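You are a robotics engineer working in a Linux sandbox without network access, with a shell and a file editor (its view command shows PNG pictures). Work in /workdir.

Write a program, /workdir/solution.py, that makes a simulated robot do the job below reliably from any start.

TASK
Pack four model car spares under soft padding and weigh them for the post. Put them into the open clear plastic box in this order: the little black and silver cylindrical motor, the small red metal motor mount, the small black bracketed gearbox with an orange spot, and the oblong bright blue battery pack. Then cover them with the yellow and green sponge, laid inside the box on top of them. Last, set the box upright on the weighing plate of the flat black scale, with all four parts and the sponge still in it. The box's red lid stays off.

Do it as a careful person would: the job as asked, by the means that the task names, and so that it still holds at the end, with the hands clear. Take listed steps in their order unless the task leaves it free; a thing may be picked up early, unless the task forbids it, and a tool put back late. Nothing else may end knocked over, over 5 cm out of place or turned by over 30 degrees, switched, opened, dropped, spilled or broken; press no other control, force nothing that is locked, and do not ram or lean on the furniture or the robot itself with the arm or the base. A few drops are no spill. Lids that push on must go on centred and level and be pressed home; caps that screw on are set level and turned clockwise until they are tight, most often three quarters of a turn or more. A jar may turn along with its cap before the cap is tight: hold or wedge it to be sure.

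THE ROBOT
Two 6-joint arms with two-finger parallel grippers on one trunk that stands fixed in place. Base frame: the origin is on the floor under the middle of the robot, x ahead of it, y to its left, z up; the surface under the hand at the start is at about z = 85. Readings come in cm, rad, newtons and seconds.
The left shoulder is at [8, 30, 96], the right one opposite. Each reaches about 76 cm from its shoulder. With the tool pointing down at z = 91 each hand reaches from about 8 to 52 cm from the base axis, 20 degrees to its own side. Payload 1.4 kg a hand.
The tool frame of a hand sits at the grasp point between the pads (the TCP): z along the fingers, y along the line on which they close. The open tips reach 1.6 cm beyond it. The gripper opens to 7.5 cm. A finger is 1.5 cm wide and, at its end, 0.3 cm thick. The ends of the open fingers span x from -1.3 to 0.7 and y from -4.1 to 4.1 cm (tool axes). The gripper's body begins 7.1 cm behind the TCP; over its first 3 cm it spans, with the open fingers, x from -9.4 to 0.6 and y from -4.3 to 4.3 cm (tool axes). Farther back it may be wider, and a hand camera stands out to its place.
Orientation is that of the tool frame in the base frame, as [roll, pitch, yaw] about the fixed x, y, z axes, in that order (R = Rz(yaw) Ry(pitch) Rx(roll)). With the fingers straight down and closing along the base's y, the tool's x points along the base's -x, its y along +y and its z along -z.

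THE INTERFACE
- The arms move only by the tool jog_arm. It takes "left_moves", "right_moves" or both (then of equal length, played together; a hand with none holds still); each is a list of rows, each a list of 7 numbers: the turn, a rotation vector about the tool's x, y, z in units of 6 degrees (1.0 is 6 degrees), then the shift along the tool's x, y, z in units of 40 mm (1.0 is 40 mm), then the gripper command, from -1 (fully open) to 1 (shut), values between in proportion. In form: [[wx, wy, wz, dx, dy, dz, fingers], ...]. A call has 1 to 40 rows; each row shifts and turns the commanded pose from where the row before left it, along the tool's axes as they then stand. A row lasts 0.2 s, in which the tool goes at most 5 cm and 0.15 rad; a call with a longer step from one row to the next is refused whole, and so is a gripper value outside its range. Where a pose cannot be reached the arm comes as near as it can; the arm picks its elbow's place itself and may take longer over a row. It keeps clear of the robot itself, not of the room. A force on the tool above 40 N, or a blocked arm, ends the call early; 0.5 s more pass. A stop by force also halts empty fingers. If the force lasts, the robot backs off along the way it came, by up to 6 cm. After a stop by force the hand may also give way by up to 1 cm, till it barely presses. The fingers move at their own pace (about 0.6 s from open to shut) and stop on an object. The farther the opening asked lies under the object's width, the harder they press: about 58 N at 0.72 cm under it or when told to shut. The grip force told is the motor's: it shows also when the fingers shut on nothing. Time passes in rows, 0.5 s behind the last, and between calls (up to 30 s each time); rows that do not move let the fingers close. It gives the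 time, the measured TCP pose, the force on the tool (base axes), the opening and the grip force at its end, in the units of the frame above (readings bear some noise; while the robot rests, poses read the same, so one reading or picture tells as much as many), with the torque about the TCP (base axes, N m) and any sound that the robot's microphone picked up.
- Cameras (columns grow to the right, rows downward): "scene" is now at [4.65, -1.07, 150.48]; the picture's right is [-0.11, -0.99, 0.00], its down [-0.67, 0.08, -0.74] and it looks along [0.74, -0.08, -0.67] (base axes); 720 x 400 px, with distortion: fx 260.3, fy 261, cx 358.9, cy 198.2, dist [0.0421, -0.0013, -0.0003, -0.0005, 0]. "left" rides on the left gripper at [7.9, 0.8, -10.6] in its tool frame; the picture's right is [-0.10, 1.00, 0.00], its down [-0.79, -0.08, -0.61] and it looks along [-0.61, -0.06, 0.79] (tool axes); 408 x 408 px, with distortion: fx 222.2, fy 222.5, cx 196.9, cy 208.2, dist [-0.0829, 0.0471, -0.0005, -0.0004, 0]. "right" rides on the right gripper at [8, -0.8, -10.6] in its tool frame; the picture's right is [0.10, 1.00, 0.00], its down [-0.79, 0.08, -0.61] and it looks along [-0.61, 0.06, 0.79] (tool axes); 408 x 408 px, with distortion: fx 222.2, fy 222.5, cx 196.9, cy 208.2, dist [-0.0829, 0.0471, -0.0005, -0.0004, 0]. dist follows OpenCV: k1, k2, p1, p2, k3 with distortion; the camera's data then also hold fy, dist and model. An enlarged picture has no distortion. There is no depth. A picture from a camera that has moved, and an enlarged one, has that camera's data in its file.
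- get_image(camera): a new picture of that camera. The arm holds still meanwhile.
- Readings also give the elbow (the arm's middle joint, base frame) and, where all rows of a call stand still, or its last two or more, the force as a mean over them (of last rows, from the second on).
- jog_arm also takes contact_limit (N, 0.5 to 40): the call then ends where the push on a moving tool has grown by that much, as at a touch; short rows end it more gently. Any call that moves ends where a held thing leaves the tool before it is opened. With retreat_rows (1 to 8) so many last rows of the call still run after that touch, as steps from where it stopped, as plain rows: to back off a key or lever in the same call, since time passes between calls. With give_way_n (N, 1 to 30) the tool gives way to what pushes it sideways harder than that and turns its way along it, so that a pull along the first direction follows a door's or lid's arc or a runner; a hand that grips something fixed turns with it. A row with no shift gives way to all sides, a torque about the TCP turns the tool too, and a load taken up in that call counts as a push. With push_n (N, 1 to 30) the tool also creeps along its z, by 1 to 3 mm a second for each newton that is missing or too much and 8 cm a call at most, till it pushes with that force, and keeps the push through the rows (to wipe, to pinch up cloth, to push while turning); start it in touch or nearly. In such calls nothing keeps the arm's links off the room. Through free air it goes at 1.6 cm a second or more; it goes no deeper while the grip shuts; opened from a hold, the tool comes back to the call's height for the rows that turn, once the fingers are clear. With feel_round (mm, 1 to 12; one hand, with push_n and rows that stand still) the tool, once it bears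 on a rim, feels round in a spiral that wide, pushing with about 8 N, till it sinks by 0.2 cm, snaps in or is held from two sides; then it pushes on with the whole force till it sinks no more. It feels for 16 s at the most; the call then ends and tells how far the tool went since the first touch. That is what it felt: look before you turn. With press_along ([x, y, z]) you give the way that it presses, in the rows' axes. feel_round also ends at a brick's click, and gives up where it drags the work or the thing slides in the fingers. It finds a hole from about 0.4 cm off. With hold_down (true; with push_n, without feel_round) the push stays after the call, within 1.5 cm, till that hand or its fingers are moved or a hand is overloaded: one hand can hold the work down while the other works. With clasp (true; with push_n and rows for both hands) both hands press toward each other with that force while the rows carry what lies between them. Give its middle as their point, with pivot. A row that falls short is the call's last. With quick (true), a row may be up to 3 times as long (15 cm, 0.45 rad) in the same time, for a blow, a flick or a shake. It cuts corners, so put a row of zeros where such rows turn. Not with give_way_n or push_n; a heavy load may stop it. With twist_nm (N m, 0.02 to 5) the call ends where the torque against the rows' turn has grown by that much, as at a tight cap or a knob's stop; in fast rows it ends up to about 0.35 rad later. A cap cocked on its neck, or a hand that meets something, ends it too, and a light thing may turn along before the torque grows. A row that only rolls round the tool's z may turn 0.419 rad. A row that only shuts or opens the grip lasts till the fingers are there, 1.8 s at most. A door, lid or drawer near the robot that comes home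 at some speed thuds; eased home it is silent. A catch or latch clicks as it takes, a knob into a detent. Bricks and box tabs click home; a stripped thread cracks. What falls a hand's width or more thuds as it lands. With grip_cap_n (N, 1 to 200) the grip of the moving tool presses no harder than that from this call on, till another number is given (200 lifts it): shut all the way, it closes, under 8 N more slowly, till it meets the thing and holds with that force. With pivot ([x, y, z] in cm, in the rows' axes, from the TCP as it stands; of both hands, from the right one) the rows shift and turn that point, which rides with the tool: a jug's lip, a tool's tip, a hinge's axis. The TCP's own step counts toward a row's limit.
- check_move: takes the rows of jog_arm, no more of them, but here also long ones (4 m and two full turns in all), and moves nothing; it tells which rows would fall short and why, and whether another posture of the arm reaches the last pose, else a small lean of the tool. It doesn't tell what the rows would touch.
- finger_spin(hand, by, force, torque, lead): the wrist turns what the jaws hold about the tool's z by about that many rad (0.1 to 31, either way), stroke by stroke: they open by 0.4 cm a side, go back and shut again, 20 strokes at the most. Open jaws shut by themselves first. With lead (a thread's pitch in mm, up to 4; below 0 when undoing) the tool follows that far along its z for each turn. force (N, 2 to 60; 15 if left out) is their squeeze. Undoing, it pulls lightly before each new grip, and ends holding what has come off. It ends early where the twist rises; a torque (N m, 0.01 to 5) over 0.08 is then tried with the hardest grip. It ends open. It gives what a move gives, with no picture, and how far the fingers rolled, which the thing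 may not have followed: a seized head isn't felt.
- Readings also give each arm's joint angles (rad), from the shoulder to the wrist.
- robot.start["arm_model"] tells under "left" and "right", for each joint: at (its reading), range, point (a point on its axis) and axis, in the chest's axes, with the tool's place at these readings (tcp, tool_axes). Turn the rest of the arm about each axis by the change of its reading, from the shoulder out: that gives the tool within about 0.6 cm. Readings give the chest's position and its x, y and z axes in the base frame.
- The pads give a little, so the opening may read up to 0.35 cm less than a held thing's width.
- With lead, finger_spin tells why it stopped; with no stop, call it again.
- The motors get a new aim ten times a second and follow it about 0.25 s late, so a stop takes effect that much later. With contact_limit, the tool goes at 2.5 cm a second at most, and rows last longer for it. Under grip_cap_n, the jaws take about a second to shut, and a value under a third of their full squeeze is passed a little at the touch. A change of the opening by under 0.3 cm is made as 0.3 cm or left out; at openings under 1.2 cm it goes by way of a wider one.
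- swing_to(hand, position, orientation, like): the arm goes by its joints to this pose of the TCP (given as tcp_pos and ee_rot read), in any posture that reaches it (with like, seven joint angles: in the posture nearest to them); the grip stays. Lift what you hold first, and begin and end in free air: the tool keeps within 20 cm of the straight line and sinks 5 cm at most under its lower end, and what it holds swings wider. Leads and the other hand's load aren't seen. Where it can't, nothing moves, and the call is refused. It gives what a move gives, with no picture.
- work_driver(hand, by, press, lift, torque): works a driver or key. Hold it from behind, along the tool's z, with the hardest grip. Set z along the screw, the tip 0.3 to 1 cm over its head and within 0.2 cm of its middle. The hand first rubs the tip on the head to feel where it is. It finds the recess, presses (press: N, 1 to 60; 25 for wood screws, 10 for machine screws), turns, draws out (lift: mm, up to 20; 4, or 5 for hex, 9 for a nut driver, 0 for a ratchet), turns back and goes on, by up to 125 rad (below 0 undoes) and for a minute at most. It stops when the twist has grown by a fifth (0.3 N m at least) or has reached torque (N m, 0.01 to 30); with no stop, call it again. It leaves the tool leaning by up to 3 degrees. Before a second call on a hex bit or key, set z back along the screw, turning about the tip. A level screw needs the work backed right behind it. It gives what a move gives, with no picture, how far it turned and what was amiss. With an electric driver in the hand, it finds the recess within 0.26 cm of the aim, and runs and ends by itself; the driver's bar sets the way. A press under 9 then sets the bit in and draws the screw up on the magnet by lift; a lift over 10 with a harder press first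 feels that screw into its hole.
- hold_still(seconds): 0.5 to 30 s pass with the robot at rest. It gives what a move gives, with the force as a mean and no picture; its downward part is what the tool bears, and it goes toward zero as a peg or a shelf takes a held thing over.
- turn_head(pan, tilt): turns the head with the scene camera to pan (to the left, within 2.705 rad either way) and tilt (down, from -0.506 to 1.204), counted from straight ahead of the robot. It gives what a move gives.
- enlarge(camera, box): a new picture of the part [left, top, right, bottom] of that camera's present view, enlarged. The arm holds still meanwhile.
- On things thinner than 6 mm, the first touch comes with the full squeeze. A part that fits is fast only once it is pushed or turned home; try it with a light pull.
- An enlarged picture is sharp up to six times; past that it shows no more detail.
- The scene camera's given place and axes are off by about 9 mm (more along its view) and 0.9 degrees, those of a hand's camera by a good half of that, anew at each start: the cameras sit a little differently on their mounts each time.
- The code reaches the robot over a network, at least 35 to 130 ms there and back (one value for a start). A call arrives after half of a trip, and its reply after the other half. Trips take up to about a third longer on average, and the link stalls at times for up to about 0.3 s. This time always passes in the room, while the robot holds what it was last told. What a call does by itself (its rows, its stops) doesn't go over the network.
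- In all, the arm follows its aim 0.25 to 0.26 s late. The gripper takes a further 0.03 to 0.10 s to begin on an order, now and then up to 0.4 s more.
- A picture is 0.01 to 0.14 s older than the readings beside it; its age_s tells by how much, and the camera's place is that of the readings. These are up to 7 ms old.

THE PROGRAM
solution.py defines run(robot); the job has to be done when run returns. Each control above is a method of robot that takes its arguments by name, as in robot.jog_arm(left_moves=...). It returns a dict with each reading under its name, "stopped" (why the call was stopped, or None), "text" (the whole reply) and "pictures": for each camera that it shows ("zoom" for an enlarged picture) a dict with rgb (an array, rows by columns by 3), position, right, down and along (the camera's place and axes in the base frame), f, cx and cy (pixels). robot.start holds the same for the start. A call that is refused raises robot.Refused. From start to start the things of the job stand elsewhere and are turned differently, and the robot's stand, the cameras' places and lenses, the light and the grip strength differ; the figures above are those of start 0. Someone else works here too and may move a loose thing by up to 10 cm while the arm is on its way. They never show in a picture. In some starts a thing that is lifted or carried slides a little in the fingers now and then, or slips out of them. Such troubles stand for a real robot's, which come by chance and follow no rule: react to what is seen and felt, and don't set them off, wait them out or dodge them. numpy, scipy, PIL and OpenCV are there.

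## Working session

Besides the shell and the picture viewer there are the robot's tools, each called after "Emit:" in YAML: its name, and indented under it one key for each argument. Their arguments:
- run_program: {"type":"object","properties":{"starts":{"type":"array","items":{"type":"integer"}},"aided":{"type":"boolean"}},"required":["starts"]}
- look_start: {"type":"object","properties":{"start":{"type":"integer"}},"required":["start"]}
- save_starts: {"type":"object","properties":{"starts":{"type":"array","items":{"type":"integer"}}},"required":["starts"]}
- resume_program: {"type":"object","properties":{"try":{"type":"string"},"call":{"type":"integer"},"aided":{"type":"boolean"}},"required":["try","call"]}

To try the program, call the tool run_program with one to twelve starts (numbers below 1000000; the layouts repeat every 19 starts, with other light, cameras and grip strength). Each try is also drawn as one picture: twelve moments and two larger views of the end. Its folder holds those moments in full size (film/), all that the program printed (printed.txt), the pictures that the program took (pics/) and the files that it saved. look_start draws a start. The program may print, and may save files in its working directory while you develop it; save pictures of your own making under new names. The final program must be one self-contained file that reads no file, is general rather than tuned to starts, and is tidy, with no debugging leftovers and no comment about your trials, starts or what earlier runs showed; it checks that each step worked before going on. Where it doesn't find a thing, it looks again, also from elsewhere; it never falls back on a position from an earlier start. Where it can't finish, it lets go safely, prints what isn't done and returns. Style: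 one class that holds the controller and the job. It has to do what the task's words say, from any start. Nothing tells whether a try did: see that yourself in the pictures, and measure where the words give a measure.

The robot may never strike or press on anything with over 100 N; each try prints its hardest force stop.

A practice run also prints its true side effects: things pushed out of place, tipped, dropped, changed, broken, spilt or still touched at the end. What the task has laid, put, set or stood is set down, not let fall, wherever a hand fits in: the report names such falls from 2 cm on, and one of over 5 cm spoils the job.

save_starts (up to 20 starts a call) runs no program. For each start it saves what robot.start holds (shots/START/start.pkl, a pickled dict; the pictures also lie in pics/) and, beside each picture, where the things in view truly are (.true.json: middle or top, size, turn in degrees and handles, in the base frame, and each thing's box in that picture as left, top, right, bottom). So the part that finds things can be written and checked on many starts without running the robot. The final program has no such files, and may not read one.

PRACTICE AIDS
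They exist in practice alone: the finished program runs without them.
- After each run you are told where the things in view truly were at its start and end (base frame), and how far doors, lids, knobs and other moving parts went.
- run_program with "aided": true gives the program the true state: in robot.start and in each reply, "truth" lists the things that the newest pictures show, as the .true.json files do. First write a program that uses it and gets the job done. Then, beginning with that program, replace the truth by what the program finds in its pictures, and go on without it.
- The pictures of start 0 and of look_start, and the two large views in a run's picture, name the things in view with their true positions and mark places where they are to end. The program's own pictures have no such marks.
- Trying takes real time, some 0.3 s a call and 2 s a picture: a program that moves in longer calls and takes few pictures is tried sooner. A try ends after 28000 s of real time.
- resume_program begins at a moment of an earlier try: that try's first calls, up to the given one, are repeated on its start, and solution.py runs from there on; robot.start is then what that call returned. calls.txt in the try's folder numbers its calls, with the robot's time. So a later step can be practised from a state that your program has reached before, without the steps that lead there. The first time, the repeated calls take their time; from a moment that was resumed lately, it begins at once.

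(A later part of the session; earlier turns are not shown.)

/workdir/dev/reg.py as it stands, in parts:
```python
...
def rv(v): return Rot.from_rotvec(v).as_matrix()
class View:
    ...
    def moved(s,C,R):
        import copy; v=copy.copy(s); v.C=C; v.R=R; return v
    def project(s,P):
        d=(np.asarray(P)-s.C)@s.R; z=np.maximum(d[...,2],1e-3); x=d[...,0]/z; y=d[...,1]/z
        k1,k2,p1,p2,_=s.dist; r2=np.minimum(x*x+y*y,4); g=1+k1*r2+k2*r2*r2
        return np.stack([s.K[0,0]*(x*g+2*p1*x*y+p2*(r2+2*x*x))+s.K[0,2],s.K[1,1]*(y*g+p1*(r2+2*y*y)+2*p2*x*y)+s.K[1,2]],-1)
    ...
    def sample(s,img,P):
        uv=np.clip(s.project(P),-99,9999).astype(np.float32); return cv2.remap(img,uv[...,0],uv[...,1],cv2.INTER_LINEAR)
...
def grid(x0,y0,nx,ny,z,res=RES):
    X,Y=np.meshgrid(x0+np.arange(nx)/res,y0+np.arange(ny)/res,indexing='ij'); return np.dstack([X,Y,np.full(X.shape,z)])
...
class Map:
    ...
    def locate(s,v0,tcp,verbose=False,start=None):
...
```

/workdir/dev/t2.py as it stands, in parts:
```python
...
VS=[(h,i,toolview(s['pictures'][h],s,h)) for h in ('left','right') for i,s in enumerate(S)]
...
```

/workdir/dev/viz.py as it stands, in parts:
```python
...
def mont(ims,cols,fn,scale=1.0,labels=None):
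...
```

View /tmp/a.png

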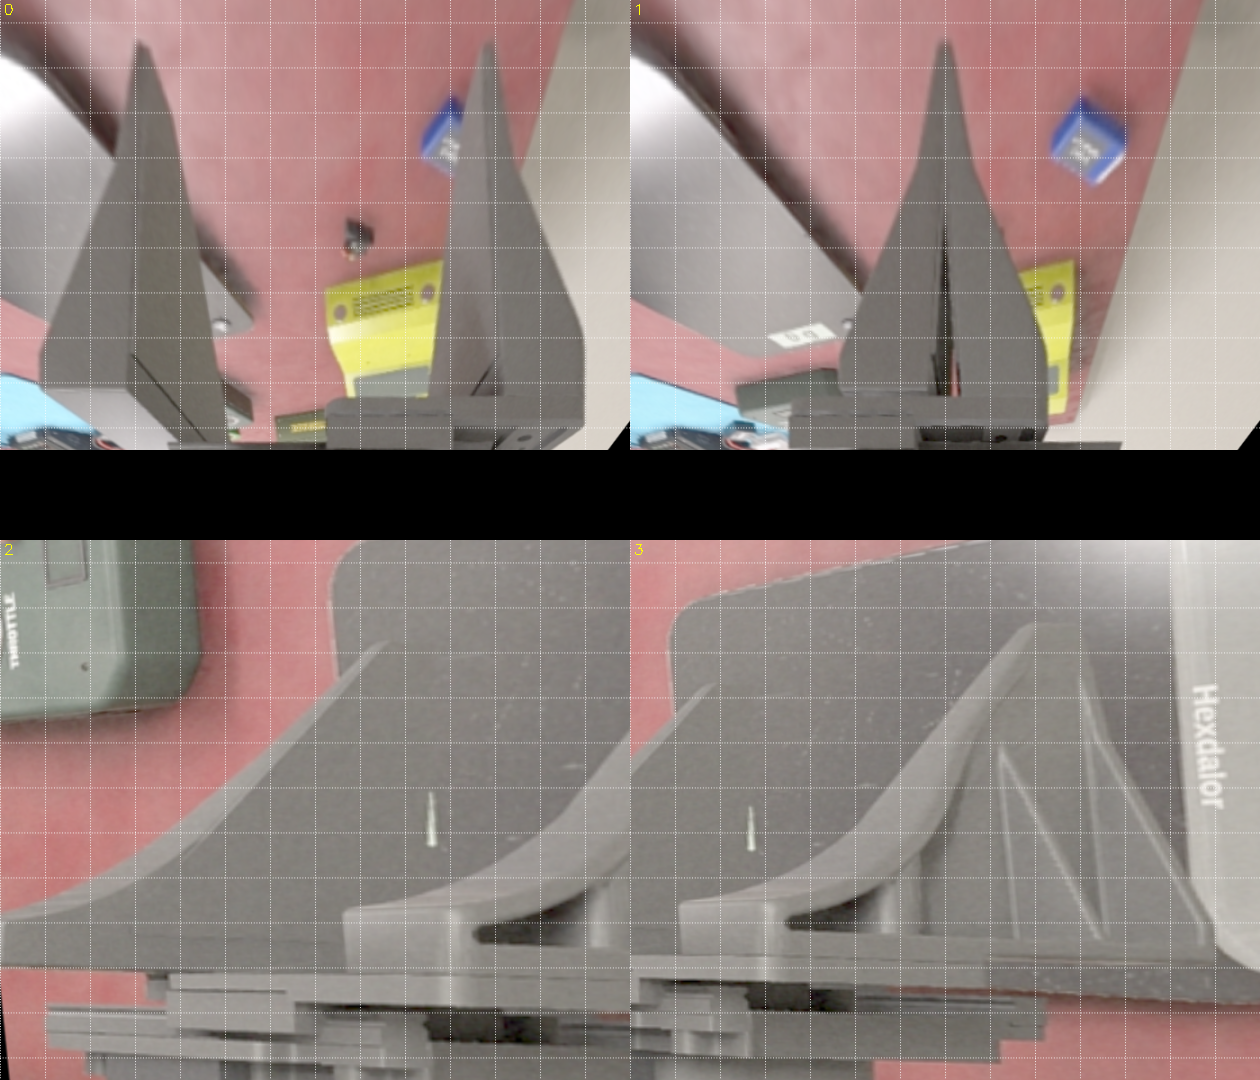

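```bash
cd /workdir/dev && cat > t4.py <<'EOF'
import pickle,time
from reg import *
from viz import mont
np.set_printoptions(suppress=True,precision=2,linewidth=200)
ims=[];boxes=[]
for n in (1,3,7,8,10,11,12,14):
    L=pickle.load(open(f'../runs/005_start{n}/log.pkl','rb')); T={t['name']:t for t in L[0]['truth']}
    out=[]
    for tag in ('map','wide'):
        M=Map([View(l['pic']) for l in L if l['tag']==tag]); o=[]
        for l in L:
            if l['tag']=='hover':
                r,info=M.locate(View(l['pic']),np.array(l['r'][l['cam']+'_tcp_pos']))
                o.append((info[-1][1],info[0][1]) if r else None)
        out.append(o)
    print(n,out)
    for l,name,z in zip([l for l in L if l['tag']=='part'],('brushless motor','motor mount','small bracketed gearbox'),(85.75,85.8,86)):
        v=View(l['pic']); c=np.array(T[name]['centre']); 
        P=grid(c[0]-4,c[1]-4,160,160,z,20); o=v.sample(v.rgb,P).astype(float); r=o[...,0]/(o[...,1]+o[...,2]+1)*2
        m=((r>1.5*np.median(r))&(o[...,0]>1.15*np.median(o[...,0])) if 'mount' in name else (r<1.25)&(o[...,2]<1.2*o[...,1])&(o[...,1]<1.3*o[...,2])&(o.sum(2)>20)).astype(np.uint8)
        m=cv2.morphologyEx(m,cv2.MORPH_CLOSE,np.ones((5,5))); k,lab,st,cen=cv2.connectedComponentsWithStats(m); j=1+np.argmin(np.abs(st[1:,4]-1300)); c[:2]+=cen[j][::-1]/20-4; c[2]=z
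        a=np.radians(T[name]['yaw']); G=grid(-2,-2,160,160,0,40)[:, :, [1,0,2]]*[1,-1,1]; P=c+G@rv([0,0,a]).T
        im=v.sample((255*(v.rgb/255.)**0.7).astype(np.uint8),P); im[::20,::4]=255; im[::4,::20]=255; ims.append(im)
    l=[l for l in L if l['tag']=='box'][0]; v=View(l['pic']); c=np.array(T['food box']['centre']); a=np.radians(T['food box']['yaw'])
    if n in (3,10):
        for z in (91.1,85.1):
            c[2]=z; G=grid(-9,-12,18*28,24*28,0,28)[:, :, [1,0,2]]*[1,-1,1]; im=v.sample(v.rgb,c+G@rv([0,0,a]).T); im[::28,::4]=255; im[::4,::28]=255; boxes.append(im)
mont([ims[j*3+i] for i in range(3) for j in range(8)],8,'/tmp/a.png'); mont(boxes,2,'/tmp/b.png')
EOF
python3 t4.py
```

```text
1 [[(144, 92), (135, 78), (114, 68), (197, 119)], [(142, 90), (123, 78), (104, 66), (185, 114)]]
3 [[(200, 113), (199, 123), (183, 95), (205, 116)], [(187, 111), (189, 121), (176, 88), (191, 112)]]
7 [[(169, 100), (161, 93), (202, 116), (206, 109)], [(157, 100), (127, 83), (193, 115), (188, 100)]]
8 [[(196, 116), (217, 131), (185, 96), (154, 69)], [(174, 109), (197, 128), (179, 101), (147, 68)]]
10 [[(151, 89), (191, 113), (148, 76), (116, 66)], [(141, 86), (181, 109), (118, 68), (108, 65)]]
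11 [[(203, 122), (200, 107), (198, 108), (239, 123)], [(190, 115), (191, 102), (189, 110), (229, 122)]]
12 [[(197, 111), (215, 123), (178, 111), (189, 112)], [(193, 113), (205, 118), (174, 103), (169, 112)]]
14 [[(135, 84), (181, 112), (142, 67), (125, 77)], [(130, 84), (180, 111), (130, 66), (117, 77)]]
```

View /tmp/a.png

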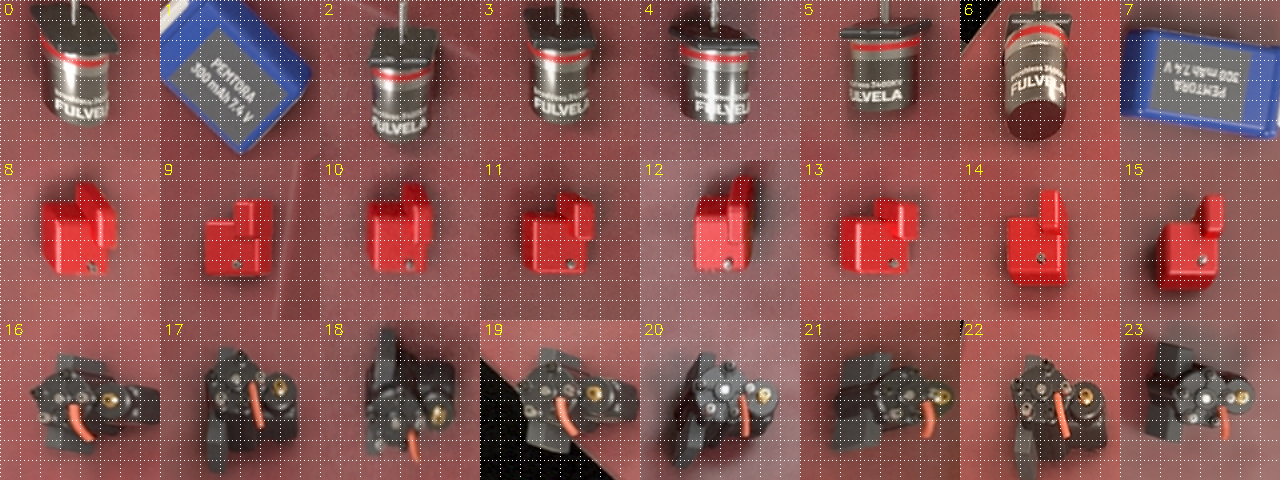

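View /tmp/b.png

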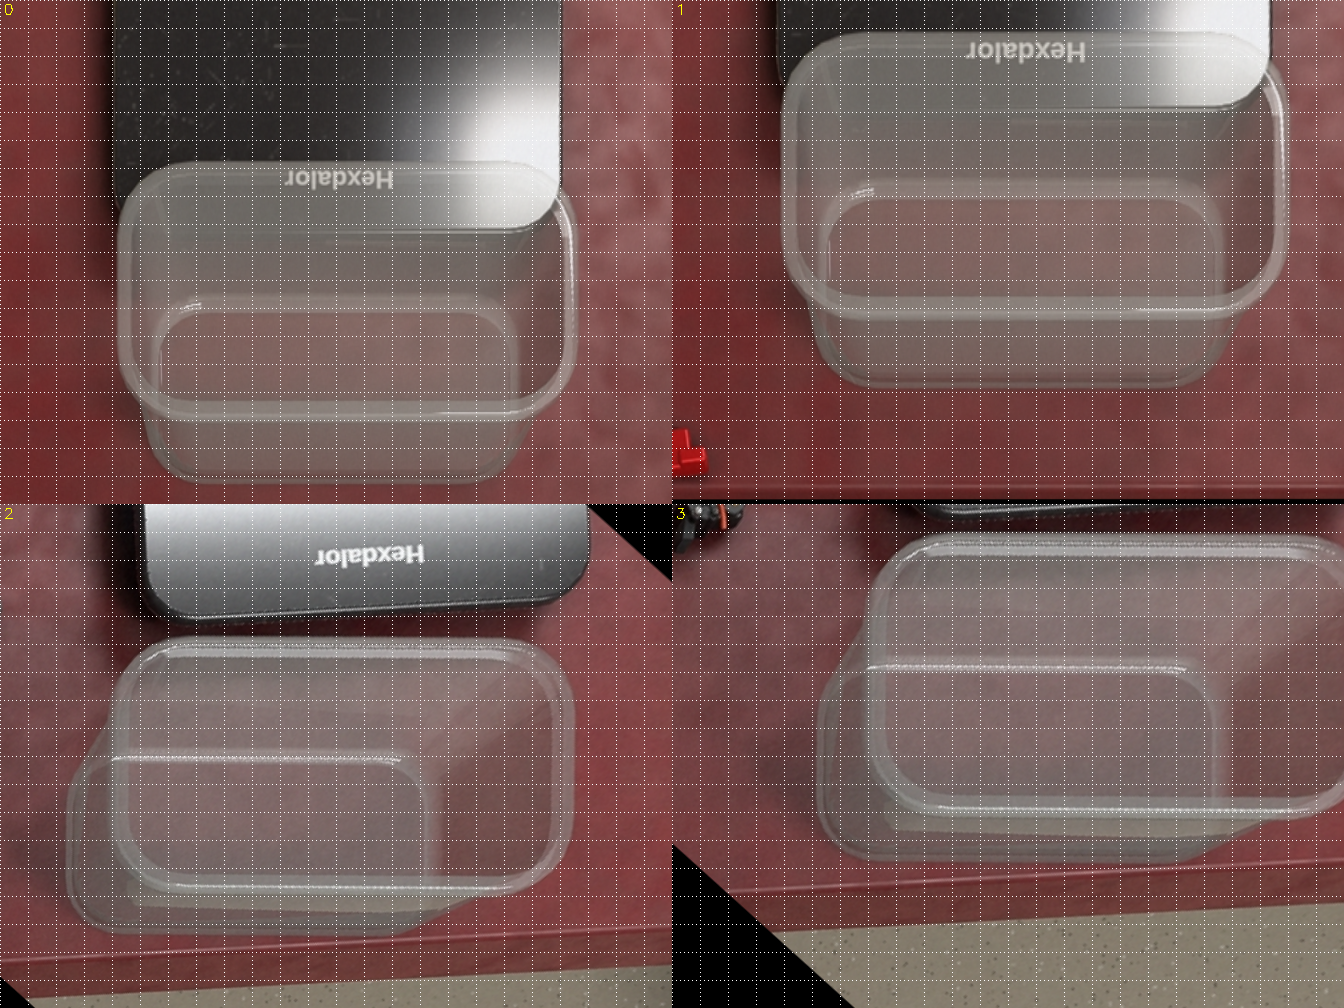

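```bash
cd /workdir/dev && cat > t5.py <<'EOF'
import pickle,json
from reg import *
np.set_printoptions(suppress=True,precision=2,linewidth=200)
rows={}
for n in range(19):
    s=pickle.load(open(f'../shots/{n}/start.pkl','rb')); T={t['name']:t for t in json.load(open(f'../shots/{n}/pics/000_scene.true.json'))['things']}
    im=s['pictures']['scene']['rgb'].astype(np.float32)+10; l=np.log(im); F=np.dstack([l[...,0]-l[...,1:].mean(2),l[...,1]-l[...,2],im.max(2)])
    def crop(name,k=0): a,b,c,d=T[name]['box']; return F[max(0,b-k):d+k,max(0,a-k):c+k].reshape(-1,3)
    def add(k,v): rows.setdefault(k,[]).append(v)
    c=crop('motor mount',8); add('table',np.median(c[c[:,0]>.25],0)); add('mount',c[np.argsort(c[:,0])[-8:]].mean(0)); add('mount-table',rows['mount'][-1]-rows['table'][-1])
    c=crop('food box'); add('box',np.median(c,0))
    if 'box' in T['sponge']:
        c=crop('sponge'); add('green',c[np.argsort(c[:,0])[:15]].mean(0)); add('yellow',c[np.argsort(c[:,1])[-8:]].mean(0))
    c=crop('small battery pack'); add('blue',c[np.argsort(c[:,1])[:8]].mean(0))
    if 'scale' in T and 'box' in T['scale']: c=crop('scale'); add('scale',np.median(c[c[:,2]<80],0))
    v=View(s['pictures']['scene']); u=v.project(np.array([60,0,0.])).astype(int); add('floor',np.median(F[u[1]-5:u[1]+5,u[0]-15:u[0]+15].reshape(-1,3),0))
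for k,v in rows.items(): v=np.array(v); print(k.ljust(12),'min',v.min(0),'med',np.median(v,0),'max',v.max(0))
EOF
python3 t5.py
```

```text
table        min [  0.44  -0.01 101.  ] med [  0.71   0.04 110.  ] max [  0.91   0.08 134.  ]
mount        min [  1.09  -0.03 101.75] med [  1.66   0.03 134.88] max [  1.9    0.12 164.  ]
mount-table  min [ 0.64 -0.04 -7.25] med [ 0.89 -0.01 22.38] max [ 1.19  0.04 43.  ]
box          min [  0.11   0.02 112.  ] med [  0.17   0.06 124.  ] max [  0.3    0.11 146.  ]
green        min [-0.28  0.1  48.33] med [-0.22  0.37 84.13] max [  0.17   0.45 114.93]
yellow       min [ 0.23  0.62 31.38] med [ 0.43  0.8  52.62] max [  0.83   1.08 115.25]
blue         min [-0.5  -0.88 62.25] med [-0.32 -0.74 86.  ] max [  0.03  -0.48 115.75]
scale        min [ 0.02  0.   53.  ] med [ 0.08  0.05 59.5 ] max [ 0.22  0.11 67.  ]
floor        min [ 0.12  0.12 84.  ] med [ 0.2   0.17 97.  ] max [  0.34   0.24 133.  ]
```

```bash
cd /workdir/dev && cat > t6.py <<'EOF'
from t2 import *
from scipy.ndimage import map_coordinates
zs=np.array([1.3,1,.5,0,-.5,-1,-1.5,-2,-3,-4]); th0=np.interp(zs,[-5,-4,-3,-2,-1,0,.7,1.5],[2.3,1.9,1.5,1.0,.6,.45,.35,.25])
zi=np.array([1.3,1,.5,0,-.5,-1,-1.5,-2,-2.5]); b0=np.interp(zi,[-3,-2,0,1.6],[-4.3,-3.2,-1.75,-.5])
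O=[];I=[];DD=[]
for h,i,v in VS:
    f=cv2.resize(v.rgb,None,fx=8,fy=8,interpolation=cv2.INTER_CUBIC).astype(float); red=np.log(f[...,0]+10)-np.log(f[...,1]+10)
    g=v.project(np.array([[0.5,-3.9,1.6],[0.5,3.9,1.6]])); a=[]
    for x in g:
        u,w=(x*8).astype(int); c=red[w-150:w+200,u-170:u+170]; bg=np.median(c[:40]); 
        if bg<0.4 or np.percentile(c[:30],2)<0.3: break
        m=(c<(bg+0.1)/2).astype(np.uint8); k,lab,st,_=cv2.connectedComponentsWithStats(m); m=lab==1+st[1:,4].argmax()
        yy,xx=np.nonzero(m); top=yy.min(); k=yy<top+16; a.append([(xx[k].mean()+u-170+.5)/8-.5,(top+w-150)/8-.5])
    if len(a)<2: continue
    s=least_squares(lambda x:(v.moved(v.C+x[:3],v.R@rv([0,0,x[3]])).project(np.array([[0.5,-3.905,1.6],[0.5,3.905,1.6]]))-a).ravel(),np.zeros(4)); x=s.x
    if np.abs(x[:3]).max()>1.6: continue
    DD.append(x); v=v.moved(v.C+x[:3],v.R@rv([0,0,x[3]])); G=cv2.GaussianBlur(v.rgb[...,0].astype(np.float32),(0,0),0.5)
    t=np.linspace(-.4,.4,81)
    for sg in (-1,1):
        P=np.stack([0.5+0*(t+zs[:,None]),sg*(3.745+th0[:,None]+t*.6),zs[:,None]+0*t],-1); uv=v.project(P); e=np.diff(map_coordinates(G,[uv[...,1],uv[...,0]],order=3),axis=1); O.append(th0+t[e.argmax(1)]*.6+.003)
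        P=np.stack([b0[:,None]-t*2,sg*3.745+0*(t+zi[:,None]),zi[:,None]+0*t],-1); uv=v.project(P); e=np.diff(map_coordinates(G,[uv[...,1],uv[...,0]],order=3),axis=1); I.append(b0-t[e.argmax(1)]*2-.01)
DD=np.array(DD); print(len(DD),DD.mean(0),DD.std(0),np.degrees(DD[:,3]).std())
for A,z in ((O,zs),(I,zi)):
    A=np.array(A); print(z); print(np.median(A[::2],0)); print(np.median(A[1::2],0)); print(np.median(np.abs(A-np.median(A,0)),0))
EOF
python3 t6.py
```

```text
13 [ 0.09  0.13  0.21 -0.  ] [0.4  0.31 0.44 0.01] 0.3024312439597773
[ 1.3  1.   0.5  0.  -0.5 -1.  -1.5 -2.  -3.  -4. ]
[0.28 0.34 0.42 0.51 0.6  0.7  0.88 1.1  1.51 1.93]
[0.3  0.37 0.47 0.56 0.63 0.74 0.91 1.13 1.54 1.98]
[0.01 0.03 0.02 0.03 0.02 0.03 0.03 0.03 0.03 0.04]
[ 1.3  1.   0.5  0.  -0.5 -1.  -1.5 -2.  -2.5]
[-1.06 -1.42 -1.73 -2.2  -2.5  -2.72 -3.07 -3.33 -3.54]
[-0.9  -1.26 -1.69 -1.98 -2.38 -2.76 -3.01 -3.35 -3.8 ]
[0.12 0.14 0.08 0.1  0.08 0.1  0.11 0.11 0.13]
```

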